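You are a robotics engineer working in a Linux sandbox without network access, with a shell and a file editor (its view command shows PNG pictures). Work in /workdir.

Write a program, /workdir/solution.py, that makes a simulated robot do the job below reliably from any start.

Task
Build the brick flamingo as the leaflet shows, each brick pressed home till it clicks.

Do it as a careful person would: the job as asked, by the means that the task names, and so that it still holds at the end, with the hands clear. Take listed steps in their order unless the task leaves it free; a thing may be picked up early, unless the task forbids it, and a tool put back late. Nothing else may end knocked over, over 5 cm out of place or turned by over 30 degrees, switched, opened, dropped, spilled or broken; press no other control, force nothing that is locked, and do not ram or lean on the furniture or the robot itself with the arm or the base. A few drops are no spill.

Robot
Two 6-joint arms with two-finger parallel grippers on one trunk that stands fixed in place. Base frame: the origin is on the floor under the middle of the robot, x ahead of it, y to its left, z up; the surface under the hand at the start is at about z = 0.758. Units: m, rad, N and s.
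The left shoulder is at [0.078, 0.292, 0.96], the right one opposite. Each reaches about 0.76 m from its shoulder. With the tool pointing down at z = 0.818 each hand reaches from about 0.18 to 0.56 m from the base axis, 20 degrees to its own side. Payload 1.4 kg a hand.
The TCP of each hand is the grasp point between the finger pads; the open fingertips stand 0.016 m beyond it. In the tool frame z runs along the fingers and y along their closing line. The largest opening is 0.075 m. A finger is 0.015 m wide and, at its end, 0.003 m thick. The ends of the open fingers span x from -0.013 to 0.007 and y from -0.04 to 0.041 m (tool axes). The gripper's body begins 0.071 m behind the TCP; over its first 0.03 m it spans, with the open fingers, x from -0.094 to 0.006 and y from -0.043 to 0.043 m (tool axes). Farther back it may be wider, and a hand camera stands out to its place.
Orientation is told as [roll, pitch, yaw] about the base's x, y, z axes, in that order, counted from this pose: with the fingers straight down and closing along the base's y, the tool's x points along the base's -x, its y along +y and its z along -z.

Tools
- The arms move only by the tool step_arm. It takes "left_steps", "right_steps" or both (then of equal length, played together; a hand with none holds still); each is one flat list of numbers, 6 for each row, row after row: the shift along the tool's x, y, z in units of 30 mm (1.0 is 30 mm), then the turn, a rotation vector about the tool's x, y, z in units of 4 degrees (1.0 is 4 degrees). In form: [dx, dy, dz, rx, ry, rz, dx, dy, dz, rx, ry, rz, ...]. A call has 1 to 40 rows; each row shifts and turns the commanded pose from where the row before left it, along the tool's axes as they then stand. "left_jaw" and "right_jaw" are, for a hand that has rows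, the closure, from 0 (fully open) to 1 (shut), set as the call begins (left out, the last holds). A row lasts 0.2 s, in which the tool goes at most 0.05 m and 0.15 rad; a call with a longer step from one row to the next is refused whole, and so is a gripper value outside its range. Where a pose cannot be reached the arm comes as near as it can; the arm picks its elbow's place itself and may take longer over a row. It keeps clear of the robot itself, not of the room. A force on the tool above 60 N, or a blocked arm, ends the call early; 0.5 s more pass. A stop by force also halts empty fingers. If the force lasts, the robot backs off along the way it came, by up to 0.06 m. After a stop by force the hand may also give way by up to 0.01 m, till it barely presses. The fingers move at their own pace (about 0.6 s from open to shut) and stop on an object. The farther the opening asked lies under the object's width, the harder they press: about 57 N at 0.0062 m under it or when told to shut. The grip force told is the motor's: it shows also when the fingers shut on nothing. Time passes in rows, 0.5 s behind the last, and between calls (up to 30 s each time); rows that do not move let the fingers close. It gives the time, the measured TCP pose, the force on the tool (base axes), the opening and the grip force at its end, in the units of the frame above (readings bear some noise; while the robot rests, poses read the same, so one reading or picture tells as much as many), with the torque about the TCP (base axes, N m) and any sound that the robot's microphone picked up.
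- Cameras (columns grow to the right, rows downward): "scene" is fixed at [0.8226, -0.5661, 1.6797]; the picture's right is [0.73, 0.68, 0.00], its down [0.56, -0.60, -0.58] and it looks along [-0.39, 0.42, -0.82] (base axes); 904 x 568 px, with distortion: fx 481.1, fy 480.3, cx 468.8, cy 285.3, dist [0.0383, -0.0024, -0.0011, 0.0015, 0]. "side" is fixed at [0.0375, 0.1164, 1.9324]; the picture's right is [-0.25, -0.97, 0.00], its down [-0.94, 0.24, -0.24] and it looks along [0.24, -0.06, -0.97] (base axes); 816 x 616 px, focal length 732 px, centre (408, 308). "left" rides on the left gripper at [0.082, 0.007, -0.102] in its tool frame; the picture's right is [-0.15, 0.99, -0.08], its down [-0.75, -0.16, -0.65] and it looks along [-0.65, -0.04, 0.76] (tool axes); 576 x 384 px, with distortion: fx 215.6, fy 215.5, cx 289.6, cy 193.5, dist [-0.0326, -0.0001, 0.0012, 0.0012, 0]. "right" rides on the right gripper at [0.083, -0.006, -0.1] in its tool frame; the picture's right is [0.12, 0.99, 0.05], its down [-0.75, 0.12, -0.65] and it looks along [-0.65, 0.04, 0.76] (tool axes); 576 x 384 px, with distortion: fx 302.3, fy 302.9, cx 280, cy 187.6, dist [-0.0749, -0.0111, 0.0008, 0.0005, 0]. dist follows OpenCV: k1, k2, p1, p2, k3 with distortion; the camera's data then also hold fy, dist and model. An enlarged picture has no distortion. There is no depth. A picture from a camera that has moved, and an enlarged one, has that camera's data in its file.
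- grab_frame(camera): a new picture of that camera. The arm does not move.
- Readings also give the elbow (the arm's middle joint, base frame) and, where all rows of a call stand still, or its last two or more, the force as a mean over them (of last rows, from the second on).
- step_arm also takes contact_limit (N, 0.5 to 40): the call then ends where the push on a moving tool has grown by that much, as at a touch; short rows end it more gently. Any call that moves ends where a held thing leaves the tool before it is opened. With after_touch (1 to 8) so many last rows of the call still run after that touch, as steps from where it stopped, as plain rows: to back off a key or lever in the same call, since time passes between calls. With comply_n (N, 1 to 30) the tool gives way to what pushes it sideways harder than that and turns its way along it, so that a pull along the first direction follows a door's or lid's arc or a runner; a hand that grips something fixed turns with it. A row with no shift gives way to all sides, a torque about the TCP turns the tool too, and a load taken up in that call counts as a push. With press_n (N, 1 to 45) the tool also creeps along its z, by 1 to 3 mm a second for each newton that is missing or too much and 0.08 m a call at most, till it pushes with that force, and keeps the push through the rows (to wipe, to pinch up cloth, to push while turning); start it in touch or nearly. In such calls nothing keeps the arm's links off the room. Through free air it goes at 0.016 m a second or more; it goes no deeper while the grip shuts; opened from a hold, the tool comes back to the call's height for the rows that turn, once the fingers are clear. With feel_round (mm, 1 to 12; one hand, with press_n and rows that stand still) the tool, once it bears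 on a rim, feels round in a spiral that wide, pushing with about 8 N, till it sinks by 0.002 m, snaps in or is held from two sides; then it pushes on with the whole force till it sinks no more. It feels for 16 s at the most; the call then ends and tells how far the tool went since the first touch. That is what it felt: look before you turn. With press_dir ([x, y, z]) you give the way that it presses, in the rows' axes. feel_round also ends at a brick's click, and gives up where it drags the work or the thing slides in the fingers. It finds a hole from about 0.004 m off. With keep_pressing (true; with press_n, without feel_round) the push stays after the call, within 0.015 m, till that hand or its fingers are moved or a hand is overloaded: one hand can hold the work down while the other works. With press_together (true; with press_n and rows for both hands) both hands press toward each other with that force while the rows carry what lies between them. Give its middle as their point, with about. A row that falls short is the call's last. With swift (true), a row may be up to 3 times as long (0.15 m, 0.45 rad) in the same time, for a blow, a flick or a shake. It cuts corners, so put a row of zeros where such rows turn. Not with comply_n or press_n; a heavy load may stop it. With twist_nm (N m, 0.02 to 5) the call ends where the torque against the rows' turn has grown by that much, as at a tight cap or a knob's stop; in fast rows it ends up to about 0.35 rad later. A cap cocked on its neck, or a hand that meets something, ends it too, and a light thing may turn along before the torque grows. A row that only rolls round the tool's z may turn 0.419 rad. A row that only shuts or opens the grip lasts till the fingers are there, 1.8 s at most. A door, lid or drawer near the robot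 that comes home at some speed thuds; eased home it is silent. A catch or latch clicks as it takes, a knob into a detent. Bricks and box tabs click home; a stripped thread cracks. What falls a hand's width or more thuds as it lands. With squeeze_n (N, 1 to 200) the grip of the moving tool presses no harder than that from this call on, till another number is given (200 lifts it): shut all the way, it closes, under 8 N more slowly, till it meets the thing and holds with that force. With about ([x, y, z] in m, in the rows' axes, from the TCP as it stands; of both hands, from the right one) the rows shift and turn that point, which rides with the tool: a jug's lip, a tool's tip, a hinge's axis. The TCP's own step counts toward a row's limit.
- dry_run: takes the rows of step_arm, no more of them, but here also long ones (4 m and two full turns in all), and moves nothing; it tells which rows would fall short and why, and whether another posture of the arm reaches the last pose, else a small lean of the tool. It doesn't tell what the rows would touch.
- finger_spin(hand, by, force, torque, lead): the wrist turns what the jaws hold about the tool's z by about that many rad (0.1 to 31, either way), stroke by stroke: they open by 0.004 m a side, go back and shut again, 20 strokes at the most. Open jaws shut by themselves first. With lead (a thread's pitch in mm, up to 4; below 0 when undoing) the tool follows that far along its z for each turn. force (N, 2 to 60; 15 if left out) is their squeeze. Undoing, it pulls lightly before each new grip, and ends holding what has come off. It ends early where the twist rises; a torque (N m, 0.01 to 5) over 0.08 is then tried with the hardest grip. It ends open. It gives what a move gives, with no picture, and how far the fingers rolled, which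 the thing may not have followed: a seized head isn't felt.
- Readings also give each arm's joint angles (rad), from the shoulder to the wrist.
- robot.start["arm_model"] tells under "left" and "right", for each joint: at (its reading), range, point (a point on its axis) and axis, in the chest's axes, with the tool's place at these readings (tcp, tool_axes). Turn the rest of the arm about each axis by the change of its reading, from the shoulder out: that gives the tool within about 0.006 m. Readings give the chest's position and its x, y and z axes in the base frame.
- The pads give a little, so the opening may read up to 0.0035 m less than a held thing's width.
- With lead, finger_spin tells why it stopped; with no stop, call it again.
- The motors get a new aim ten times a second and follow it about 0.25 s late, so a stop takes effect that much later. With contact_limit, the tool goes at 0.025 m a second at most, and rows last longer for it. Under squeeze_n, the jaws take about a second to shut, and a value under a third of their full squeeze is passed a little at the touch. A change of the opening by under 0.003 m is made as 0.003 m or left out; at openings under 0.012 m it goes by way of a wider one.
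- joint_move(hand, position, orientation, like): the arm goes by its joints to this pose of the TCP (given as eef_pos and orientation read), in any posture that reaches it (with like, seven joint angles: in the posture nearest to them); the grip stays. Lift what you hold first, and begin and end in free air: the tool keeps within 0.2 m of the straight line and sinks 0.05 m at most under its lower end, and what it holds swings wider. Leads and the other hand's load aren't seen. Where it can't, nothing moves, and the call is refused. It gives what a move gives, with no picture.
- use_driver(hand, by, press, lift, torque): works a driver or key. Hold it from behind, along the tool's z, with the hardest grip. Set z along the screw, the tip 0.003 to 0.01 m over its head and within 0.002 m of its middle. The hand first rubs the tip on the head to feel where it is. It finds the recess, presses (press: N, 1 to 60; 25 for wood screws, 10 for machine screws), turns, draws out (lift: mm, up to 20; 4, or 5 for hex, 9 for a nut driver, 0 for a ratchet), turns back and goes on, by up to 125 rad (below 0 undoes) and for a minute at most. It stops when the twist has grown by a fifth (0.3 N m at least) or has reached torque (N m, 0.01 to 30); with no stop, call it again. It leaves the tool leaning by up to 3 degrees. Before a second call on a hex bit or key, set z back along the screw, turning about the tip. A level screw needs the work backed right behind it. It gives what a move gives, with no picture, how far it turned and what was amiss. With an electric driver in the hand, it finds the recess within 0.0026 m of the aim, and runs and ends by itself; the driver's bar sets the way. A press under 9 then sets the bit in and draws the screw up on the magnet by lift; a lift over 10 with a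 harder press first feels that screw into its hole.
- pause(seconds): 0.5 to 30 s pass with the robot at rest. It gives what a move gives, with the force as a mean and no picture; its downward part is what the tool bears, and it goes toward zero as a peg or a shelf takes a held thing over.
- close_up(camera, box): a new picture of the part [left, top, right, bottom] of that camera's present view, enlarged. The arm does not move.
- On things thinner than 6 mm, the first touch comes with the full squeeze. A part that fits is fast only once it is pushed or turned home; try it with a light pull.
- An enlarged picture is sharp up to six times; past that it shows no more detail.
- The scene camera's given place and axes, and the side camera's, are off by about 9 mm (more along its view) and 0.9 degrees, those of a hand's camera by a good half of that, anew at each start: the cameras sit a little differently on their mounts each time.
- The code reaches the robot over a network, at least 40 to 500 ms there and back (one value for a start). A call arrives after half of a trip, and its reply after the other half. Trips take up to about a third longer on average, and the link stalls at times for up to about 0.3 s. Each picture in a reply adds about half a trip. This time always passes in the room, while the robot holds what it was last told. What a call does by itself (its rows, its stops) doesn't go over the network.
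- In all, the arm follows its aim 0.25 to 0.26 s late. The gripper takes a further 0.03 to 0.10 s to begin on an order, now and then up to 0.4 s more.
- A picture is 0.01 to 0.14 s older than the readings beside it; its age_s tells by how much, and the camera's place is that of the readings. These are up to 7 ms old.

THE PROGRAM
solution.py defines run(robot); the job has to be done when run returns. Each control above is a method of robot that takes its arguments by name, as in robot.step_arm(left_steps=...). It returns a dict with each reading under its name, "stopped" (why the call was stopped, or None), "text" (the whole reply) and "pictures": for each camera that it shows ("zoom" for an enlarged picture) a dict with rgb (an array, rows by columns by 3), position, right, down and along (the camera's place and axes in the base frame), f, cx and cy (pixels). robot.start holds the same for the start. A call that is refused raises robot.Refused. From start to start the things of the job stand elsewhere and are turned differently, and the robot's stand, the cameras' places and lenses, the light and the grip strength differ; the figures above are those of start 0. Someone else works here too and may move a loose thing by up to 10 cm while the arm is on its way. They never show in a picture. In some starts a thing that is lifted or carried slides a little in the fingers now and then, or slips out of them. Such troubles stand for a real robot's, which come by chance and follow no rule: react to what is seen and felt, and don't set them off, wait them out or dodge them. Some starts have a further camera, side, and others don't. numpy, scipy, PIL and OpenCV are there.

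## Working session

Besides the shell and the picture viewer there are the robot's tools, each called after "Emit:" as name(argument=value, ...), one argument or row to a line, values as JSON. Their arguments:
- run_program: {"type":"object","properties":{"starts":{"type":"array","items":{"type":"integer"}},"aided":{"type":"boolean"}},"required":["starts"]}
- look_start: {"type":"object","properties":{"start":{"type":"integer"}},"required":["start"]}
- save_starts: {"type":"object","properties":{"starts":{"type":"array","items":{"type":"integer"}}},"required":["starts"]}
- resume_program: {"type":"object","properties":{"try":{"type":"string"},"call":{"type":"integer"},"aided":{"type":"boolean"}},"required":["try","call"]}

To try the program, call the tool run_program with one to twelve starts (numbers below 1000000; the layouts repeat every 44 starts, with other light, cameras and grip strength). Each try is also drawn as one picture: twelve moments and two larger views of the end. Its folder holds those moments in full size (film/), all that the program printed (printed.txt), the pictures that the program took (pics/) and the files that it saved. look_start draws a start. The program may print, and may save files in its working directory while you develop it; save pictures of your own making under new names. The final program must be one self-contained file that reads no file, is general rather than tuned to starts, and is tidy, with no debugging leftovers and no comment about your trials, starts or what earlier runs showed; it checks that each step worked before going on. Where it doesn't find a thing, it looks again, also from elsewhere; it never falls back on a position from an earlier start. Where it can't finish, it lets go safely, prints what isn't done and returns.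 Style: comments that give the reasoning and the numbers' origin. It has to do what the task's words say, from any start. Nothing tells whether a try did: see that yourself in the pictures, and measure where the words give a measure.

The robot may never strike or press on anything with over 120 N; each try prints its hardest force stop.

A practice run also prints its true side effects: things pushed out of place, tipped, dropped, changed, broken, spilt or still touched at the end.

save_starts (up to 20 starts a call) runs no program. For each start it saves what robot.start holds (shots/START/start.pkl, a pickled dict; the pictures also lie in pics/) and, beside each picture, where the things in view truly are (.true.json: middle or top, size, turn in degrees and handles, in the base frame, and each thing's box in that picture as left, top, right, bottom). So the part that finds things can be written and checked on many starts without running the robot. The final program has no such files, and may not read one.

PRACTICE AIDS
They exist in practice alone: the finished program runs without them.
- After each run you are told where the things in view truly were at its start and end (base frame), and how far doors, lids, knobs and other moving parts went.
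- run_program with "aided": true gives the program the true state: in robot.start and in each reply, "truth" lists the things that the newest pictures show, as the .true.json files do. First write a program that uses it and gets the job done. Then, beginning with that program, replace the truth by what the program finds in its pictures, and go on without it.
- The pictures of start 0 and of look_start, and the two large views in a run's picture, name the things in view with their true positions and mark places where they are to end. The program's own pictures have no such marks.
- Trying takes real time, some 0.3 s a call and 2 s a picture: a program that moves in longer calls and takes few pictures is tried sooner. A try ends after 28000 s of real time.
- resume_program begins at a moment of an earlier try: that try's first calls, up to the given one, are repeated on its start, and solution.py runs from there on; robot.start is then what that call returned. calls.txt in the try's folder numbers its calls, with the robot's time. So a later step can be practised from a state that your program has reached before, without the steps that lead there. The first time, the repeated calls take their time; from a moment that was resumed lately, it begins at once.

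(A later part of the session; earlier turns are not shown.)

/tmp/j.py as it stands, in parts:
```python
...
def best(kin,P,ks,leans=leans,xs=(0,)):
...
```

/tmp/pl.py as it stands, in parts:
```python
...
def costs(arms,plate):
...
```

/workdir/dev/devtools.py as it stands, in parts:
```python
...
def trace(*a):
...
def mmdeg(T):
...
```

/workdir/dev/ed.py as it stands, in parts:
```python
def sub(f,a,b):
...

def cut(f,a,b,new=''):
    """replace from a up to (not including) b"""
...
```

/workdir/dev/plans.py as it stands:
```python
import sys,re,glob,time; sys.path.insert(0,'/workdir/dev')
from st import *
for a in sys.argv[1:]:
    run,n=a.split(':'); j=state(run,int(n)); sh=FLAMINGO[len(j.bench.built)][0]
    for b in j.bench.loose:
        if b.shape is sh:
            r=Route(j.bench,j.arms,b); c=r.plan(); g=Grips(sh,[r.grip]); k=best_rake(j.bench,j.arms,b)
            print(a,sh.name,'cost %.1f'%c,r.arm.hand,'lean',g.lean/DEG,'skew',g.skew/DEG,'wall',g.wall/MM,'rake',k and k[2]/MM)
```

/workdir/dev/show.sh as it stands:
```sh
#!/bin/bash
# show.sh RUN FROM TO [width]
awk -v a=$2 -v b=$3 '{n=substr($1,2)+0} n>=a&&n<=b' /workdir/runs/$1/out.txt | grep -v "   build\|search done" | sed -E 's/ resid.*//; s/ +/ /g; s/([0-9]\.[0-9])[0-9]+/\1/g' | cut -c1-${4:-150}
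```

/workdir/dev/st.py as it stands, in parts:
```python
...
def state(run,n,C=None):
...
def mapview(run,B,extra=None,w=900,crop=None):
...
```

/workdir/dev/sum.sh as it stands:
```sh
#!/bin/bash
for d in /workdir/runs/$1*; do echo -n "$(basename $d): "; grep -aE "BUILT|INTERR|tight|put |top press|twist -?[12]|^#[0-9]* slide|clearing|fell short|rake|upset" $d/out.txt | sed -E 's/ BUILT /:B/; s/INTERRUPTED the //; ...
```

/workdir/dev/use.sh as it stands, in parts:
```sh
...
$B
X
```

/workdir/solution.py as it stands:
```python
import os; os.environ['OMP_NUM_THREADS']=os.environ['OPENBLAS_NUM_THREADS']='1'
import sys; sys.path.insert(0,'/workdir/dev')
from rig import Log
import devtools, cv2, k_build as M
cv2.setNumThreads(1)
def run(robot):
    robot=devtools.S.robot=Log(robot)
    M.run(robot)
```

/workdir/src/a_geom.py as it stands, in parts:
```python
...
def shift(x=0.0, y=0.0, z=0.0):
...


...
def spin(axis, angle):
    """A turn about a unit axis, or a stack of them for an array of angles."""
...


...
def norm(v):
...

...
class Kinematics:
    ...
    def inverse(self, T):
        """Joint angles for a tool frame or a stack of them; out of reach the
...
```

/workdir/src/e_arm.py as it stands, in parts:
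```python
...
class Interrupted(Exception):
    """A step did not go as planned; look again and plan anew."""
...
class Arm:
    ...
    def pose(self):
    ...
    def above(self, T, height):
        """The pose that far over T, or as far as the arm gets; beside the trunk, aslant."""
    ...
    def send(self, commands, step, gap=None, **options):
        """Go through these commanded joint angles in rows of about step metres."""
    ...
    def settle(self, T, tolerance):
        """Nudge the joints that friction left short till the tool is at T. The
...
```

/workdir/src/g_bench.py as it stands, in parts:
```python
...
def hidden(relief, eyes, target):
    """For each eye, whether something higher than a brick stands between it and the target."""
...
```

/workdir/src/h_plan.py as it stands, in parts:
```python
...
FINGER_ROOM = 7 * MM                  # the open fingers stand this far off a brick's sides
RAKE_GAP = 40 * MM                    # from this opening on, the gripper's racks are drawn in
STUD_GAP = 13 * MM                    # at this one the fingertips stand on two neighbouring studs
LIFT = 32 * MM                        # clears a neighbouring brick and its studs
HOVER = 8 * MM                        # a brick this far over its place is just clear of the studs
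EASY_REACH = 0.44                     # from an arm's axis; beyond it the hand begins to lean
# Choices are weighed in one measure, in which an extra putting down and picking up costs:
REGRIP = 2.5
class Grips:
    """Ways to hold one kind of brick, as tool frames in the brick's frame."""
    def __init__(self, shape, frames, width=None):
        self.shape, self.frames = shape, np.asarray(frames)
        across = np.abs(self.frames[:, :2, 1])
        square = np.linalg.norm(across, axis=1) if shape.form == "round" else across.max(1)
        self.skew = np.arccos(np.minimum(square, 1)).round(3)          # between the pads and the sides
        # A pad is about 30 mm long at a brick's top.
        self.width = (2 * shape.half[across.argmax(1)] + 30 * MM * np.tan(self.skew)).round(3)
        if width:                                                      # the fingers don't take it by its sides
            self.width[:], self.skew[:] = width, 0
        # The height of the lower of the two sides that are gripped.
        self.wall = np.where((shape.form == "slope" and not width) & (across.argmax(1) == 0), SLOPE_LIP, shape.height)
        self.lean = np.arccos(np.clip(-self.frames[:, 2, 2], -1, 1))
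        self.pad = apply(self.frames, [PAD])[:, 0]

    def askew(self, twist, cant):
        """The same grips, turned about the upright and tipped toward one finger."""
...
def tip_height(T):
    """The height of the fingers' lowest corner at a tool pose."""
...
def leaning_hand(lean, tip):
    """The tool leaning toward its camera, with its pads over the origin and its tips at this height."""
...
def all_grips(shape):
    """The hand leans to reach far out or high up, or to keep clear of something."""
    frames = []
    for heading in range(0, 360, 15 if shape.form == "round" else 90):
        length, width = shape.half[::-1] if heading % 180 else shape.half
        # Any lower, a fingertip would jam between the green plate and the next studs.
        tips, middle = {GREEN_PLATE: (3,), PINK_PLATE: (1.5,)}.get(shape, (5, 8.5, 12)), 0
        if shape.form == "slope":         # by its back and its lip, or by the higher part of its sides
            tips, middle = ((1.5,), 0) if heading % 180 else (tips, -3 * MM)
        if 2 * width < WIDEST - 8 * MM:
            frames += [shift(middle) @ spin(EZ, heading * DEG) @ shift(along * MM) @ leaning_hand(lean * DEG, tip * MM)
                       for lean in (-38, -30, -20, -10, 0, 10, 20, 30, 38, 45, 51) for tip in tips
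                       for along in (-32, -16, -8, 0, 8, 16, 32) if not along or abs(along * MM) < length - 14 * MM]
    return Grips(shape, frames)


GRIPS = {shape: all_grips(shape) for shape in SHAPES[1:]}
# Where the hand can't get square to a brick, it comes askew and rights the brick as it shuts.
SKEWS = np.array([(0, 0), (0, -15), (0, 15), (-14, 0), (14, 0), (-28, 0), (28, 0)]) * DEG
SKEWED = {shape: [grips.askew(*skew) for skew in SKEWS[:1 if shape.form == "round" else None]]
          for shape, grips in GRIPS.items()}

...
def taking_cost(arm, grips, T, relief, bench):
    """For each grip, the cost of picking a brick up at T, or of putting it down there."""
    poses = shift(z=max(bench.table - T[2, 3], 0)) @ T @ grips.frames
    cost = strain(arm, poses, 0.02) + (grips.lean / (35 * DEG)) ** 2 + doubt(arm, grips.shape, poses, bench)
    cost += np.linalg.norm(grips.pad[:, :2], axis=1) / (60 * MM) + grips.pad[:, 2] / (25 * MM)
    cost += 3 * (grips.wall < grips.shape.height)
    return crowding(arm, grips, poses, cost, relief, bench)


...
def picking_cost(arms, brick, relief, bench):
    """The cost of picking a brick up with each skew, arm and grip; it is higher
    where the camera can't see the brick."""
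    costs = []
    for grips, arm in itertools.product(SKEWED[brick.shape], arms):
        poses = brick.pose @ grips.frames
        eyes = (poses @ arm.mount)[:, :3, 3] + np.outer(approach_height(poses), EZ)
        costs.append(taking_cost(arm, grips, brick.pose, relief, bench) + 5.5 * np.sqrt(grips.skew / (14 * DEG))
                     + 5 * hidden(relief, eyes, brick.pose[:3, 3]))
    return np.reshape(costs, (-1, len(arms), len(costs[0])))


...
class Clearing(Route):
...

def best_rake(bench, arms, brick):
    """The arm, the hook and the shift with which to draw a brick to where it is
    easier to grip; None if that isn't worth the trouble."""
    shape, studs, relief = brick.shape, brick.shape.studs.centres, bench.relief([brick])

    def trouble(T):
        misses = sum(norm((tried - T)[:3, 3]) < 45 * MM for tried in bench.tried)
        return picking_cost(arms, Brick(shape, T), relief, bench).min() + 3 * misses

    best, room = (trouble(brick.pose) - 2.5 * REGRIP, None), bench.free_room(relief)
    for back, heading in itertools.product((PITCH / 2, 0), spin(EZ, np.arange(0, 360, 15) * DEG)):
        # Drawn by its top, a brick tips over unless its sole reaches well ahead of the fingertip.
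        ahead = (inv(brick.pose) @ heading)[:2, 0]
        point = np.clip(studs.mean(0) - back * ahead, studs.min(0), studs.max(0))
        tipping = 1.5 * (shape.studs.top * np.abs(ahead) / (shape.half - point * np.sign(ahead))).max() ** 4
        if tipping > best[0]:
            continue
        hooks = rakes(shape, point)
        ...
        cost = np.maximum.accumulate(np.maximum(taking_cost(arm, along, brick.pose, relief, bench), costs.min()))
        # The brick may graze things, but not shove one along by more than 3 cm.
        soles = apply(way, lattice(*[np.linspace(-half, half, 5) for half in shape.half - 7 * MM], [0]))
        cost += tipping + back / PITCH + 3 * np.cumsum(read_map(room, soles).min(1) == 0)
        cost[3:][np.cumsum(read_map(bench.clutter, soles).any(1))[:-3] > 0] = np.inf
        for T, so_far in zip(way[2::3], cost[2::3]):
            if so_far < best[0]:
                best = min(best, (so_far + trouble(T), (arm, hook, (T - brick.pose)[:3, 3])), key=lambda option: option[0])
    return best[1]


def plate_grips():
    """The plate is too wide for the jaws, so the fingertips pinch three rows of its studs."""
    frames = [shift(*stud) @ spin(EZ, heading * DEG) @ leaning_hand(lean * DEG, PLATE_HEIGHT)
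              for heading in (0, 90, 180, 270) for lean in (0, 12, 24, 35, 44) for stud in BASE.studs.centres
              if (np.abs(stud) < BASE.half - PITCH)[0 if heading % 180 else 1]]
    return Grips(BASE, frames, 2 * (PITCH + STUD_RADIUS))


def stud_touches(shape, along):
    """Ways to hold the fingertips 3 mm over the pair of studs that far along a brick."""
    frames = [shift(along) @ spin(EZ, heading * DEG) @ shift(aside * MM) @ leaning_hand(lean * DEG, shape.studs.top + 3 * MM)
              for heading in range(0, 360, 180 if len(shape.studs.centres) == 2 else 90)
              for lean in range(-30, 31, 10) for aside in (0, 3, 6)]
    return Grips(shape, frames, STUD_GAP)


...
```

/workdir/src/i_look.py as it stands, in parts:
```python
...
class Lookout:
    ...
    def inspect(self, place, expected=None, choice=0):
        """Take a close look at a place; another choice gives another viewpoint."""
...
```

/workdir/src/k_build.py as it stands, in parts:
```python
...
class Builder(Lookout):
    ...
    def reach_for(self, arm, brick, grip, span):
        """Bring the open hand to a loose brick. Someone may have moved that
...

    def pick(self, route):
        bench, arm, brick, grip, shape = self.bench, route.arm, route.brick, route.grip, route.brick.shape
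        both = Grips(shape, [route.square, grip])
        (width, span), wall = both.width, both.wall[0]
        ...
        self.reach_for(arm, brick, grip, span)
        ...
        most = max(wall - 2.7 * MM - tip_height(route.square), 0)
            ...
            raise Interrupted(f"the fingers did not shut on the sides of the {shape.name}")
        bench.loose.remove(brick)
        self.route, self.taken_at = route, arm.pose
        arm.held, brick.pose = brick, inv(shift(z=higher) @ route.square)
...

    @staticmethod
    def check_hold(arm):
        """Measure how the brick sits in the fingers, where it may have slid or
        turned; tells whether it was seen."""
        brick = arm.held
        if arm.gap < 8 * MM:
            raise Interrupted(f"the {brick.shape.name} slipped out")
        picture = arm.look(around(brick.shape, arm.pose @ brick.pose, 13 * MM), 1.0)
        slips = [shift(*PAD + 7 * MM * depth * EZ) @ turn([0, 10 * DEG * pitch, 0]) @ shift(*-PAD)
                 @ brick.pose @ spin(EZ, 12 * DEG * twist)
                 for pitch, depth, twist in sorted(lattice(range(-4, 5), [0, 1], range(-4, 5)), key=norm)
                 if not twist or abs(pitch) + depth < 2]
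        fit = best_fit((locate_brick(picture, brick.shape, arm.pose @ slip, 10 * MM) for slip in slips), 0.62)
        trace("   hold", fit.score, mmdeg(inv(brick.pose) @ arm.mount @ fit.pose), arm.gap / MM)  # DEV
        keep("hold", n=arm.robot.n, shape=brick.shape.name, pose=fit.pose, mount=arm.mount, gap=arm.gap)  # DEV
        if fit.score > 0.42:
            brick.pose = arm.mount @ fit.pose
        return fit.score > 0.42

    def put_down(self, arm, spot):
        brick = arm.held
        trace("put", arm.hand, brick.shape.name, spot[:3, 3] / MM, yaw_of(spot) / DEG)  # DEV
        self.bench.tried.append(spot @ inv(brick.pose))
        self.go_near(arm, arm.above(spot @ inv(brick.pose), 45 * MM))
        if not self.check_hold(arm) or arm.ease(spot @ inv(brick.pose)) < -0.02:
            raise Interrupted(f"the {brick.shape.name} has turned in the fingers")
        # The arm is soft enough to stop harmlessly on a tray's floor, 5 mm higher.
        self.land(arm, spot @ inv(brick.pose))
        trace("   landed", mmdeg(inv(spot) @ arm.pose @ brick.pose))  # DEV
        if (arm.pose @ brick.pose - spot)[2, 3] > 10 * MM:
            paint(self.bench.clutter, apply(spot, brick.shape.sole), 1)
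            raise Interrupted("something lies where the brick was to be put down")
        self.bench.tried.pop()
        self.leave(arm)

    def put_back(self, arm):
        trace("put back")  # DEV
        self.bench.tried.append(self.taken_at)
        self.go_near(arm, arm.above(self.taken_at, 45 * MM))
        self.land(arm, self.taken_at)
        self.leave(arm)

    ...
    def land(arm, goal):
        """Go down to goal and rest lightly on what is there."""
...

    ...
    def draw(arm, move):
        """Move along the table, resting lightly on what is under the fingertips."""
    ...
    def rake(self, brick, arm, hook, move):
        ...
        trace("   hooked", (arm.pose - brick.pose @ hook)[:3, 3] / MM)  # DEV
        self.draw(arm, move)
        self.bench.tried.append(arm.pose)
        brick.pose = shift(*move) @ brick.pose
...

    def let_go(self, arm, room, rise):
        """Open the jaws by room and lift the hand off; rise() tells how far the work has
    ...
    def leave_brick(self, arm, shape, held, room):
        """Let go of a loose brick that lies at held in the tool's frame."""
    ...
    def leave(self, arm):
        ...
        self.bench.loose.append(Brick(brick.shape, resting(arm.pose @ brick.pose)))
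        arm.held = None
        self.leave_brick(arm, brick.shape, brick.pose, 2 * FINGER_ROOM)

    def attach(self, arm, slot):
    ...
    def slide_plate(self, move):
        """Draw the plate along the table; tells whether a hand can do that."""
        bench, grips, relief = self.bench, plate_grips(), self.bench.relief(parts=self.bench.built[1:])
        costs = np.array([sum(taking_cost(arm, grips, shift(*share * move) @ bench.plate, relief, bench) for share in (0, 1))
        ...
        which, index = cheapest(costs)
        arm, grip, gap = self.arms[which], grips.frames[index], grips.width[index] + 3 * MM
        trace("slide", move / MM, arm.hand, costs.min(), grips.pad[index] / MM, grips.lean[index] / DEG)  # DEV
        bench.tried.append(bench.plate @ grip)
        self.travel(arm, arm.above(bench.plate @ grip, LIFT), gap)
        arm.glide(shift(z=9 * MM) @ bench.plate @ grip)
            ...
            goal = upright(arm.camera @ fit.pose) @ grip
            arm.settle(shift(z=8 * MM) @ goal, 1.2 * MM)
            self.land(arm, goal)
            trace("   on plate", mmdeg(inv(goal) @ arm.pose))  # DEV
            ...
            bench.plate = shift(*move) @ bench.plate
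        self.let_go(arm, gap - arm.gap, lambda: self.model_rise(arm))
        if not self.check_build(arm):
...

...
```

```bash
cd /workdir && cp -r src bak/src_052 && grep -n "^BASE\|PLATE_HEIGHT" src/*.py | cut -c1-150; cat dev/ed.py; cat > /tmp/e.py <<'E'
import sys; sys.path.insert(0,'/workdir/dev')
from ed import *
sub('h','''STUD_GAP = 13 * MM                    # at this one the fingertips stand on two neighbouring studs
''','''STUD_GAP = 13 * MM                    # at this one the fingertips stand on two neighbouring studs
SPAN = WIDEST - 8 * MM                # what is wider than this is pinched by its studs instead,
PINCH = 2 * (PITCH + STUD_RADIUS)     # by three rows of them,
PINCH_GAP = PINCH + 3 * MM            # with the fingertips let down midway between these and the next
''')
sub('h','''        # A pad is about 30 mm long at a brick's top.
        self.width = (2 * shape.half[across.argmax(1)] + 30 * MM * np.tan(self.skew)).round(3)
        if width:                                                      # the fingers don't take it by its sides
            self.width[:], self.skew[:] = width, 0
        # The height of the lower of the two sides that are gripped.
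        self.wall = np.where((shape.form == "slope" and not width) & (across.argmax(1) == 0), SLOPE_LIP, shape.height)
''','''        sides = 2 * shape.half[across.argmax(1)]
        self.pinch, lip = sides > SPAN, (shape.form == "slope") & (across.argmax(1) == 0)
        # A pad is about 30 mm long at a brick's top.
        self.width = np.where(self.pinch, PINCH, sides + 30 * MM * np.tan(self.skew)).round(3)
        if width:                                                      # the fingers only touch it
            self.width[:], self.skew[:], self.pinch[:], lip[:] = width, 0, False, False
        # The height of the lower of the two faces that are gripped.
        self.wall = np.select([self.pinch, lip], [STUD_HEIGHT, SLOPE_LIP], shape.height)
''')
sub('h','''        if 2 * width < WIDEST - 8 * MM:
''','''        if 2 * width > SPAN:
            frames += [spin(EZ, heading * DEG) @ shift(*stud) @ leaning_hand(lean * DEG, shape.height)
                       for stud in shape.studs.centres[:, ::-1 if heading % 180 else 1] if abs(stud[1]) < width - PITCH
                       for lean in (0, 12, 24, 35, 44, 52)]
        else:
''')
sub('h','''GRIPS = {shape: all_grips(shape) for shape in SHAPES[1:]}''','''GRIPS = {shape: all_grips(shape) for shape in SHAPES}''')
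sub('h','''SKEWED = {shape: [grips.askew(*skew) for skew in SKEWS[:1 if shape.form == "round" else None]]
          for shape, grips in GRIPS.items()}''','''SKEWED = {shape: [GRIPS[shape].askew(*skew) for skew in SKEWS[:1 if shape.form == "round" else None]]
          for shape in SHAPES[1:]}''')
sub('h','''    cost += 3 * (grips.wall < grips.shape.height)
''','''    cost += 3 * (grips.wall < grips.shape.height)
    cost[grips.pinch & (grips.skew > 10 * DEG)] = np.inf
''')
cut('h','def plate_grips():','def stud_touches','')
sub('k','''        bench, grips, relief = self.bench, plate_grips(), self''','''        bench, grips, relief = self.bench, GRIPS[BASE], self''')
sub('k','''        arm, grip, gap = self.arms[which], grips.frames[index], grips.width[index] + 3 * MM
''','''        arm, grip = self.arms[which], grips.frames[index]
''')
sub('k','''arm.above(bench.plate @ grip, LIFT), gap)''','''arm.above(bench.plate @ grip, LIFT), PINCH_GAP)''')
cut('k','''            arm.settle(shift(z=8 * MM) @ goal, 1.2 * MM)
''','''            self.draw(arm, move)
            bench.plate''','''            arm.settle(shift(z=HOVER) @ goal, 1.2 * MM)
            self.pinch(arm, goal)
''')
sub('k','''self.let_go(arm, gap - arm.gap, lambda''','''self.let_go(arm, PINCH_GAP - arm.gap, lambda''')
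cut('k','    def pick(self, route):','''        bench.loose.remove(brick)
        self.route''','''    @staticmethod
    def clasp(arm, goal, span, wall, most):
        """Shut the fingers on a brick's sides, gently at first: a tray whose rim they squeezed
        along with the brick would be flung aside. Where they meet one, they try again, up to
        most higher. Gives the height that they went up."""
        for higher in np.linspace(0, most, int(most / (2 * MM)) + 1):
            if higher:
                arm.grip(span + 2 * FINGER_ROOM)
                arm.settle(shift(z=higher) @ goal, 0.8 * MM)
            miss = (arm.pose - shift(z=higher) @ goal)[:3, 3]
            if miss[2] > wall / 4 + 1.5 * MM or norm(miss) > 10 * MM:
                break                            # the hand has come down on something
            arm.send([arm.read] * 5, 10 * MM, gap=0, squeeze_n=2)
            trace("   gently", arm.gap / MM, (arm.pose - goal)[:3, 3] / MM)  # DEV
            if arm.gap < span + 4 * MM:
                arm.grip(0)
                break
        return higher

    def pinch(self, arm, goal):
        """Let the fingertips down among the studs and shut them; tells whether they hold."""
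        self.land(arm, goal)
        trace("   on studs", mmdeg(inv(goal) @ arm.pose))  # DEV
        # Shut any farther, fingertips that have landed on top of the studs would wedge between two.
        arm.grip(PINCH - 5 * MM)
        trace("   pinched", arm.gap / MM, mmdeg(inv(goal) @ arm.pose))  # DEV
        return arm.gap > PINCH - 3 * MM

    def pick(self, route):
        bench, arm, brick, grip, shape = self.bench, route.arm, route.brick, route.grip, route.brick.shape
        both = Grips(shape, [route.square, grip])
        (width, span), wall, higher = both.width, both.wall[0], 0
        trace("pick", arm.hand, shape.name, brick.pose[:3, 3] / MM, "lean", Grips(shape, [grip]).lean / DEG, "twist", Grips(shape, [grip]).skew[0] / DEG + 90 * both.pinch[0], "pad", Grips(shape, [grip]).pad[0] / MM, arm.kin.inverse(brick.pose @ grip))  # DEV
        if both.pinch[0]:
            self.reach_for(arm, brick, shift(z=HOVER) @ grip, PINCH_GAP - 2 * FINGER_ROOM)
            if self.pinch(arm, brick.pose @ grip):
                arm.grip(0)
        else:
            self.reach_for(arm, brick, grip, span)
            # The pads still hold by the topmost 2.7 mm of the sides.
            higher = self.clasp(arm, brick.pose @ grip, span, wall, max(wall - 2.7 * MM - tip_height(route.square), 0))
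        if not width - 4 * MM < arm.gap < width + 3.5 * MM:
            bench.tried += [arm.pose] * 2        # a touch leaves less doubt than a picture
            raise Interrupted(f"the fingers did not shut on the {shape.name}")
''')
sub('k','''        arm.held = None
        self.leave_brick(arm, brick.shape, brick.pose, 2 * FINGER_ROOM)
''','''        arm.held, pinched = None, Grips(brick.shape, [inv(brick.pose)]).pinch[0]
        self.leave_brick(arm, brick.shape, brick.pose, PINCH_GAP - arm.gap if pinched else 2 * FINGER_ROOM)
''')
E
python3 /tmp/e.py; diff -r bak/src_052 src -x __pycache__ | grep -c '^[<>]'; sed -n '/def stud_touches/,+3p' src/h_plan.py; grep -n "bench.loose.remove(brick)" -B4 -A4 src/k_build.py | cut -c1-140; grep -n "self.pinch(arm, goal)" -B4 -A5 src/k_build.py | cut -c1-140
time python3 dev/plans.py 052_start42:349 052_start42:353 052_start86:307 050_start209:340 050_start243:294 050_start244:320 045_start184:309 044_start165:324 044_start155:324
```

```text
src/b_shapes.py:11:PLATE_HEIGHT = 6.4 * MM
src/b_shapes.py:186:BASE = Shape("base plate", "blue", 10, 6, PLATE_HEIGHT)
src/b_shapes.py:187:GREEN_PLATE = Shape("green 2x2 plate", "green", 2, 2, PLATE_HEIGHT)
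src/b_shapes.py:193:PINK_PLATE = Shape("pink 2x2 plate", "pink", 2, 2, PLATE_HEIGHT)
src/b_shapes.py:205:    place = (column + nx / 2 - 5) * PITCH, (row + ny / 2 - 3) * PITCH, PLATE_HEIGHT + layer * BRICK_HEIGHT
src/h_plan.py:342:    frames = [shift(*stud) @ spin(EZ, heading * DEG) @ leaning_hand(lean * DEG, PLATE_HEIGHT)
def sub(f,a,b):
    f='/workdir/src/'+[x for x in __import__('os').listdir('/workdir/src') if x.startswith(f+'_') and x.endswith('.py')][0]
    s=open(f).read(); assert s.count(a)==1,(f,a,s.count(a)); open(f,'w').write(s.replace(a,b))

def cut(f,a,b,new=''):
    """replace from a up to (not including) b"""
    import glob
    f=glob.glob(f'/workdir/src/{f}_*.py')[0]; s=open(f).read(); assert s.count(a)==1,(a,s.count(a)); i=s.index(a); j=s.index(b,i) if b else len(s); open(f,'w').write(s[:i]+new+s[j:]); return s[i:j]
105
def stud_touches(shape, along):
    """Ways to hold the fingertips 3 mm over the pair of studs that far along a brick."""
    frames = [shift(along) @ spin(EZ, heading * DEG) @ shift(aside * MM) @ leaning_hand(lean * DEG, shape.studs.top + 3 * MM)
              for heading in range(0, 360, 180 if len(shape.studs.centres) == 2 else 90)
96-            higher = self.clasp(arm, brick.pose @ grip, span, wall, max(wall - 2.7 * MM - tip_height(route.square), 0))
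97-        if not width - 4 * MM < arm.gap < width + 3.5 * MM:
98-            bench.tried += [arm.pose] * 2        # a touch leaves less doubt than a picture
99-            raise Interrupted(f"the fingers did not shut on the {shape.name}")
100:        bench.loose.remove(brick)
101-        self.route, self.taken_at = route, arm.pose
102-        arm.held, brick.pose = brick, inv(shift(z=higher) @ route.square)
103-        arm.glide(arm.above(arm.pose, 45 * MM))
104-
330-        trace("   over plate", fit.score, mmdeg(inv(bench.plate) @ arm.camera @ fit.pose))  # DEV
331-        if fit.score > 0.5:
332-            goal = upright(arm.camera @ fit.pose) @ grip
333-            arm.settle(shift(z=HOVER) @ goal, 1.2 * MM)
334:            self.pinch(arm, goal)
335-            self.draw(arm, move)
336-            bench.plate = shift(*move) @ bench.plate
337-        self.let_go(arm, PINCH_GAP - arm.gap, lambda: self.model_rise(arm))
338-        if not self.check_build(arm):
339-            self.find_build()
052_start42:349 pink 2x6 brick cost 16.2 left lean [44.] skew [0.] wall [4.2] rake None
052_start42:353 pink 2x6 brick cost 16.2 left lean [44.] skew [0.] wall [4.2] rake None
052_start86:307 pink 2x6 brick cost 16.2 left lean [44.] skew [0.] wall [4.2] rake None
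050_start209:340 pink 2x6 brick cost 15.9 left lean [46.92] skew [15.01] wall [19.2] rake None
050_start243:294 pink 2x6 brick cost 7.8 left lean [17.96] skew [15.01] wall [19.2] rake NoneTraceback (most recent call last):
  File "/workdir/dev/plans.py", line 4, in <module>
    run,n=a.split(':'); j=state(run,int(n)); sh=FLAMINGO[len(j.bench.built)][0]
                          ~~~~~^^^^^^^^^^^^
  File "/workdir/dev/st.py", line 8, in state
    devtools.S.robot=Fake(C or {0:read_first(run)}); j=devtools.restore(run,n,Builder); devtools.S.robot=None; return j
                                                       ~~~~~~~~~~~~~~~~^^^^^^^^^^^^^^^
  File "/workdir/dev/devtools.py", line 36, in restore
    blob=[k['blob'] for k in notes(run,'state') if k['n']==n or n is None][-1]
         ~~~~~~~~~~~~~~~~~~~~~~~~~~~~~~~~~~~~~~~~~~~~~~~~~~~~~~~~~~~~~~~~~^^^^
IndexError: list index out of range

real	0m6.801s
user	0m5.515s
sys	0m0.417s
```

```bash
cd /workdir && dev/use.sh 052_start42 349 && cat solution.py | tail -3
```

```text
def run(robot):
    robot=devtools.S.robot=Log(robot)
    robot.n=349; devtools.restore('052_start42',349,M.Builder).build()
```

Emit:
resume_program(
  try="052_start42",
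  call=349,
)

```text
start 42: the program ran to its end; ended at 1421 s after 532 calls; force stops 0; side effects: none; picture: runs/053_start42/film.png
truly, at the start (base frame, m): light blue base plate middle [0.491, 0.002, 0.764], turned -112.0 degrees; light green two-by-two building plate middle [0.565, 0.254, 0.769], turned -130.0 degrees; orange round brick middle [0.459, 0.43, 0.771], turned 99.0 degrees; orange round brick middle [0.616, 0.048, 0.771], turned -38.0 degrees; orange round brick middle [0.591, 0.182, 0.776], turned -127.0 degrees; orange round brick middle [0.358, 0.022, 0.771], turned 96.0 degrees; pink two-by-six brick middle [0.712, 0.338, 0.771], turned -103.0 degrees; pink two-by-four brick middle [0.745, -0.373, 0.771], turned -51.0 degrees; white two-by-two sloped brick middle [0.399, 0.256, 0.771], turned -33.0 degrees; pink round brick middle [0.418, -0.304, 0.776], turned -153.0 degrees; red two-by-two sloped brick middle [0.519, -0.391, 0.776], turned 32.0 degrees; pink round brick middle [0.308, -0.261, 0.771], turned 88.0 degrees; pink two-by-three brick middle [0.343, -0.18, 0.771], turned -68.0 degrees; white one-by-two brick middle [0.444, -0.144, 0.771], turned 67.0 degrees; black two-by-two sloped brick middle [0.493, 0.19, 0.776], turned -41.0 degrees; pink two-by-two building plate middle [0.322, -0.56, 0.764], turned 16.0 degrees
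truly, at the end (base frame, m): light blue base plate middle [0.449, 0.028, 0.764], turned -111.0 degrees; light green two-by-two building plate middle [0.456, -0.043, 0.771], turned -110.0 degrees; orange round brick middle [0.443, 0.013, 0.796], turned 69.0 degrees; orange round brick middle [0.46, 0.058, 0.796], turned -21.0 degrees; orange round brick middle [0.46, 0.058, 0.777], turned 70.0 degrees; orange round brick middle [0.443, 0.013, 0.777], turned -21.0 degrees; pink two-by-six brick middle [0.449, 0.028, 0.816], turned 69.0 degrees; pink two-by-four brick middle [0.454, 0.043, 0.835], turned -111.0 degrees; white two-by-two sloped brick middle [0.438, -0.002, 0.835], turned -111.0 degrees; pink round brick middle [0.46, 0.058, 0.873], turned 70.0 degrees; red two-by-two sloped brick middle [0.449, 0.028, 0.854], turned -110.0 degrees; pink round brick middle [0.46, 0.058, 0.854], turned -110.0 degrees; pink two-by-three brick middle [0.463, 0.065, 0.892], turned -111.0 degrees; white one-by-two brick middle [0.458, 0.05, 0.912], turned 159.0 degrees; black two-by-two sloped brick middle [0.466, 0.073, 0.912], turned 70.0 degrees; pink two-by-two building plate middle [0.46, 0.058, 0.925], turned 69.0 degrees
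```

```bash
cd /workdir && dev/sum.sh 053; dev/show.sh 053_start42 349 385 150; echo ...; N=$(grep "BUILT 7" runs/053_start42/out.txt | awk '{print substr($1,2)+0}'); dev/show.sh 053_start42 $N $((N+50)) 150 | head -50
```

```text
053_start42: 362 put|404:B6|439:B7|439 twist 28|452 fingers did not shut on the pink 2x4 brick|454 rake right pink 2x4 brick|456 pink 2x4 brick is no longer there|460 rake right pink 2x4 brick|494 put|557:B8|586:B9|596 put|638:B10|672:B11|685 fingers did not shut on the pink 2x3 brick|700 put|743:B12|775:B13|809:B14|839:B15|850    top press 26 0|861    top press 26 0|867    top press 26 0|878    top press 26 0
#349 -- state, built 5 t 558 cpu 2.3
#349 plan (16.2)
#349 pick left pink 2x6 brick [713 343 758] lean [44] twist 90 pad [8.0 -8.0 31] [0.1 1.1 -0.6 -1.2 -0.2 -0.2]
#351 again pink 2x6 brick 0.8 True [0.4 0.5 -0.6] 0.7 ((pink 2x6 brick 279)) 279
#353 down 0.8 [-0.3 -0.7 0.2] [1.3 1.3 3.6]
#357 settled [-0.2 0.4 -0.2]
#358 on studs [-0.0 0.8 -0.1 -0.1 0.1 -0.0]
#359 pinched 40.6 [-0.7 0.3 -0.0 -0.1 -0.0 0.1]
#362 hold 0.9 [-0.0 -0.0 -1.2 -0.1 -0.0 -0.6] 40.6
#362 deliver [inf inf] 10.1
#362 put left pink 2x6 brick [570 252 760] -90
#364 hold 0.8 [-0.0 0.0 -0.0 -0.2 0.0 -0.0] 40.6
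#365 landed [-1.1 -1.1 1.0 -0.4 0.2 0.0]
#369 left brick 0.8 [-0.0 0.2 0.2 -0.1 0.2 0.4]
#369 -- state, built 5 t 594 cpu 4.2
#369 plan (1.1)
#369 pick left pink 2x6 brick [570 252 763] lean [0.0] twist 0 pad [8.0 -0.0 13] [-0.0 1.1 -0.6 -0.4 0.0 1.6]
#371 again pink 2x6 brick 0.9 True [0.1 0.5 0.6] 0.2 () 333
#373 down 0.9 [-1.6 0.1 -2.2] [2.3 -1.3 6.1]
#379 settled [0.5 0.5 0.0]
#380 gently 31.6 [0.9 0.0 2.4]
#383 hold 0.8 [0.8 -0.0 0.5 -0.0 -0.0 -0.1] 30.8
#383 deliver [0.3 5.6] inf
#385 attach left pink 2x6 brick [-0.6 0.9 -0.5 -0.4 -0.0 -1.2] lean 0.0
...
#439 left [0.4 -0.5 0.2 0.2 0.4 0.1]
#439 BUILT 7
#439 -- state, built 7 t 788 cpu 12.1
#439 plan (25.9)
#439 pick right pink 2x4 brick [746 -377 757] lean [51] twist 28 pad [-16 -0.0 23] [-0.0 1.3 -0.9 -1.2 -0.2 -0.2]
#443 again pink 2x4 brick 0.6 False [0.5 0.7 5.6] 1.0 () 144
#445 down 0.7 [-0.5 0.3 -2.1] [0.0 -0.1 5.2]
#450 settled [-0.7 -0.3 -1.0]
#451 gently 35.1 [-1.7 -1.6 -1.5]
#452 INTERRUPTED the fingers did not shut on the pink 2x4 brick
#454 -- state, built 7 t 816 cpu 15.4
#454 plan (42.5)
#454 rake right pink 2x4 brick [746 -376 761] [-21 -21 0.0] [-0.1 1.3 -0.8 -1.3 0.3 1.8]
#456 again pink 2x4 brick 0.0 False [12 -5.5 -1.3] 3.1 () -133
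#456 INTERRUPTED the pink 2x4 brick is no longer there
#458 -- state, built 7 t 830 cpu 19
#460 new pink 2x4 brick [759 -377 757] -33.6 0
#460 plan (36.5)
#460 rake right pink 2x4 brick [759 -377 757] [-52 -30 0.0] [-0.2 1.4 -0.8 -1.7 0.3 -1.4]
#462 again pink 2x4 brick 0.7 True [0.3 -3.6 1.2] 0.6 ((pink 2x4 brick 183)) 183
#464 down 0.8 [0.3 0.1 0.2] [0.8 0.7 3.8]
#471 settled [0.7 0.2 1.0]
#472 hooked [1.4 -0.8 1.7]
#477 left brick 0.8 [-0.8 4.7 -1.7 -1.1 0.5 -0.2]
#479 again pink 2x4 brick 0.7 True [4.8 11 0.6] 0.8 ((pink 2x4 brick 189)) 189
#479 -- state, built 7 t 868 cpu 22.6
#479 plan (11.9)
#479 pick right pink 2x4 brick [712 -399 759] lean [45] twist 0 pad [-16 0.0 24] [-0.0 1.2 -0.8 -1.1 -0.3 -0.3]
#481 again pink 2x4 brick 0.7 True [0.0 1.6 3.9] 0.5 ((pink 2x4 brick 182)) 182
#483 down 0.8 [-0.0 -0.6 -4.6] [-0.8 1.0 9.4]
```

```bash
cd /workdir && L="053_start42:439 052_start86:464 050_start251:431 050_start244:434 042_start156:374 044_start155:111 050_start209:340 044_start165:324 045_start184:309 044_start155:324 050_start239:773"; python3 dev/plans.py $L 2>&1 | cut -c1-150; cat > /tmp/e.py <<'E'
import sys; sys.path.insert(0,'/workdir/dev')
from ed import *
sub('h','''        costs.append(taking_cost(arm, grips, brick.pose, relief, bench) + 5.5 * np.sqrt(grips.skew / (14 * DEG))
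                     + 5 * hidden(relief, eyes, brick.pose[:3, 3]))
''','''        # Fingers that lean far meet the brick with their corners only, and askew may nip it away.
        nipping = 5.5 * np.sqrt(grips.skew / (14 * DEG)) * (1 + (grips.lean / (65 * DEG)) ** 4)
        costs.append(taking_cost(arm, grips, brick.pose, relief, bench) + nipping + 5 * hidden(relief, eyes, brick.pose[:3, 3]))
''')
E
python3 /tmp/e.py; echo; python3 dev/plans.py $L 2>&1 | cut -c1-150
```

```text
053_start42:439 pink 2x4 brick cost 25.9 right lean [51.] skew [28.02] wall [19.2] rake None
052_start86:464 pink 2x4 brick cost 18.9 right lean [51.] skew [28.02] wall [19.2] rake None
050_start251:431 red slope cost 17.3 left lean [45.] skew [28.02] wall [19.2] rake None
050_start244:434 white slope cost 17.5 left lean [45.] skew [28.02] wall [19.2] rake None
042_start156:374 white slope cost 18.4 left lean [51.] skew [28.02] wall [19.2] rake None
044_start155:111 green 2x2 plate cost 4.6 left lean [0.] skew [0.] wall [6.4] rake None
050_start209:340 pink 2x6 brick cost 15.9 left lean [46.92] skew [15.01] wall [19.2] rake None
044_start165:324 pink 2x6 brick cost 16.7 left lean [44.] skew [0.] wall [4.2] rake None
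045_start184:309 pink 2x6 brick cost 7.4 left lean [15.] skew [15.01] wall [19.2] rake None
044_start155:324 pink 2x6 brick cost 11.0 left lean [15.] skew [15.01] wall [19.2] rake None
050_start239:773 black slope cost 14.8 left lean [40.43] skew [15.01] wall [19.2] rake None

053_start42:439 pink 2x4 brick cost 28.8 right lean [51.] skew [28.02] wall [19.2] rake None
052_start86:464 pink 2x4 brick cost 21.9 right lean [51.] skew [28.02] wall [19.2] rake None
050_start251:431 red slope cost 19.0 left lean [45.] skew [28.02] wall [19.2] rake None
050_start244:434 white slope cost 19.3 left lean [45.] skew [28.02] wall [19.2] rake None
042_start156:374 white slope cost 19.4 left lean [45.] skew [0.] wall [7.1] rake None
044_start155:111 green 2x2 plate cost 4.6 left lean [0.] skew [0.] wall [6.4] rake None
050_start209:340 pink 2x6 brick cost 16.2 left lean [44.] skew [0.] wall [4.2] rake None
044_start165:324 pink 2x6 brick cost 16.7 left lean [44.] skew [0.] wall [4.2] rake None
045_start184:309 pink 2x6 brick cost 7.4 left lean [15.] skew [15.01] wall [19.2] rake None
044_start155:324 pink 2x6 brick cost 11.0 left lean [15.] skew [15.01] wall [19.2] rake None
050_start239:773 black slope cost 15.6 left lean [40.43] skew [15.01] wall [19.2] rake None
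```

```bash
cd /workdir && cat > /tmp/c.py <<'E'
import sys; sys.path.insert(0,'/workdir/dev')
from st import *
import h_plan, inspect
src=inspect.getsource(h_plan.best_rake).replace("trouble(brick.pose) - 2.5 * REGRIP","99").replace("return best[1]","return trouble(brick.pose), best[0], trouble(shift(*best[1][2])@brick.pose), best[1][2]/MM")
g=dict(vars(h_plan)); exec(src,g)
for a in sys.argv[1:]:
    run,n=a.split(':'); j=state(run,int(n)); sh=FLAMINGO[len(j.bench.built)][0]
    for b in j.bench.loose:
        if b.shape is sh: print(a,g['best_rake'](j.bench,j.arms,b))
    if a==sys.argv[1]:
        im=mapview('052_start42',j.bench,w=2400); cv2.imwrite('/tmp/map2.png',im[0:700,1300:2200])
E
python3 /tmp/c.py 053_start42:439 052_start86:464 050_start251:431 050_start244:434
```

```text
053_start42:439 (np.float64(20.718037744937497), np.float64(16.622433199475438), np.float64(10.544241791015473), array([-25.98, -15.  ,   0.  ]))
052_start86:464 (np.float64(14.408621063097064), np.float64(15.95486033209162), np.float64(3.3795663809163594), array([-51.96, -30.  ,   0.  ]))
050_start251:431 (np.float64(12.39638276726337), np.float64(10.484363297645935), np.float64(5.785229974122456), array([ -7.76, -28.98,   0.  ]))
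050_start244:434 (np.float64(12.248412017451322), np.float64(15.53934055763321), np.float64(10.045500387958448), array([ 21.21, -21.21,   0.  ]))
```

View /tmp/map2.png

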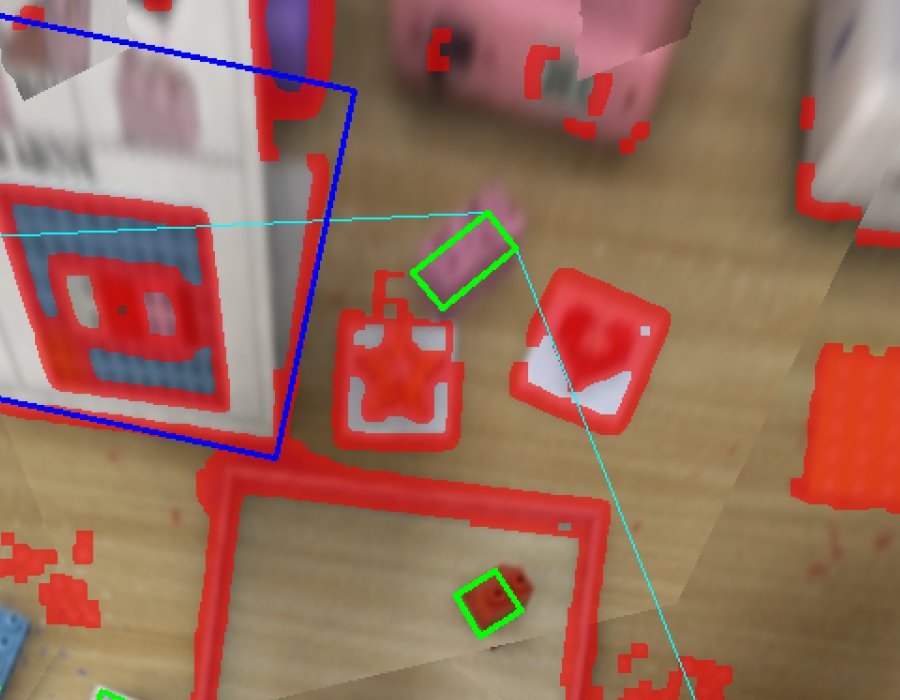

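```bash
cd /workdir && grep -n "nipping" src/h_plan.py | cut -c1-150 && dev/use.sh && tail -2 solution.py && ls runs | tail -3 && python3 -c "
import sys; sys.path.insert(0,'dev')
from st import *
print({s.name:len(g.frames) for s,g in GRIPS.items()})"
```

```text
161:        nipping = 5.5 * np.sqrt(grips.skew / (14 * DEG)) * (1 + (grips.lean / (65 * DEG)) ** 4)
162:        costs.append(taking_cost(arm, grips, brick.pose, relief, bench) + nipping + 5 * hidden(relief, eyes, brick.pose[:3, 3]))
    robot=devtools.S.robot=Log(robot)
    M.run(robot)
052_start42
052_start86
053_start42
{'base plate': 1056, 'green 2x2 plate': 44, 'orange round brick': 792, 'pink 2x6 brick': 558, 'pink 2x4 brick': 396, 'pink 2x3 brick': 264, 'pink round brick': 792, 'pink 2x2 plate': 44, 'white slope': 88, 'red slope': 88, 'black slope': 88, 'white 1x2 brick': 132}
```

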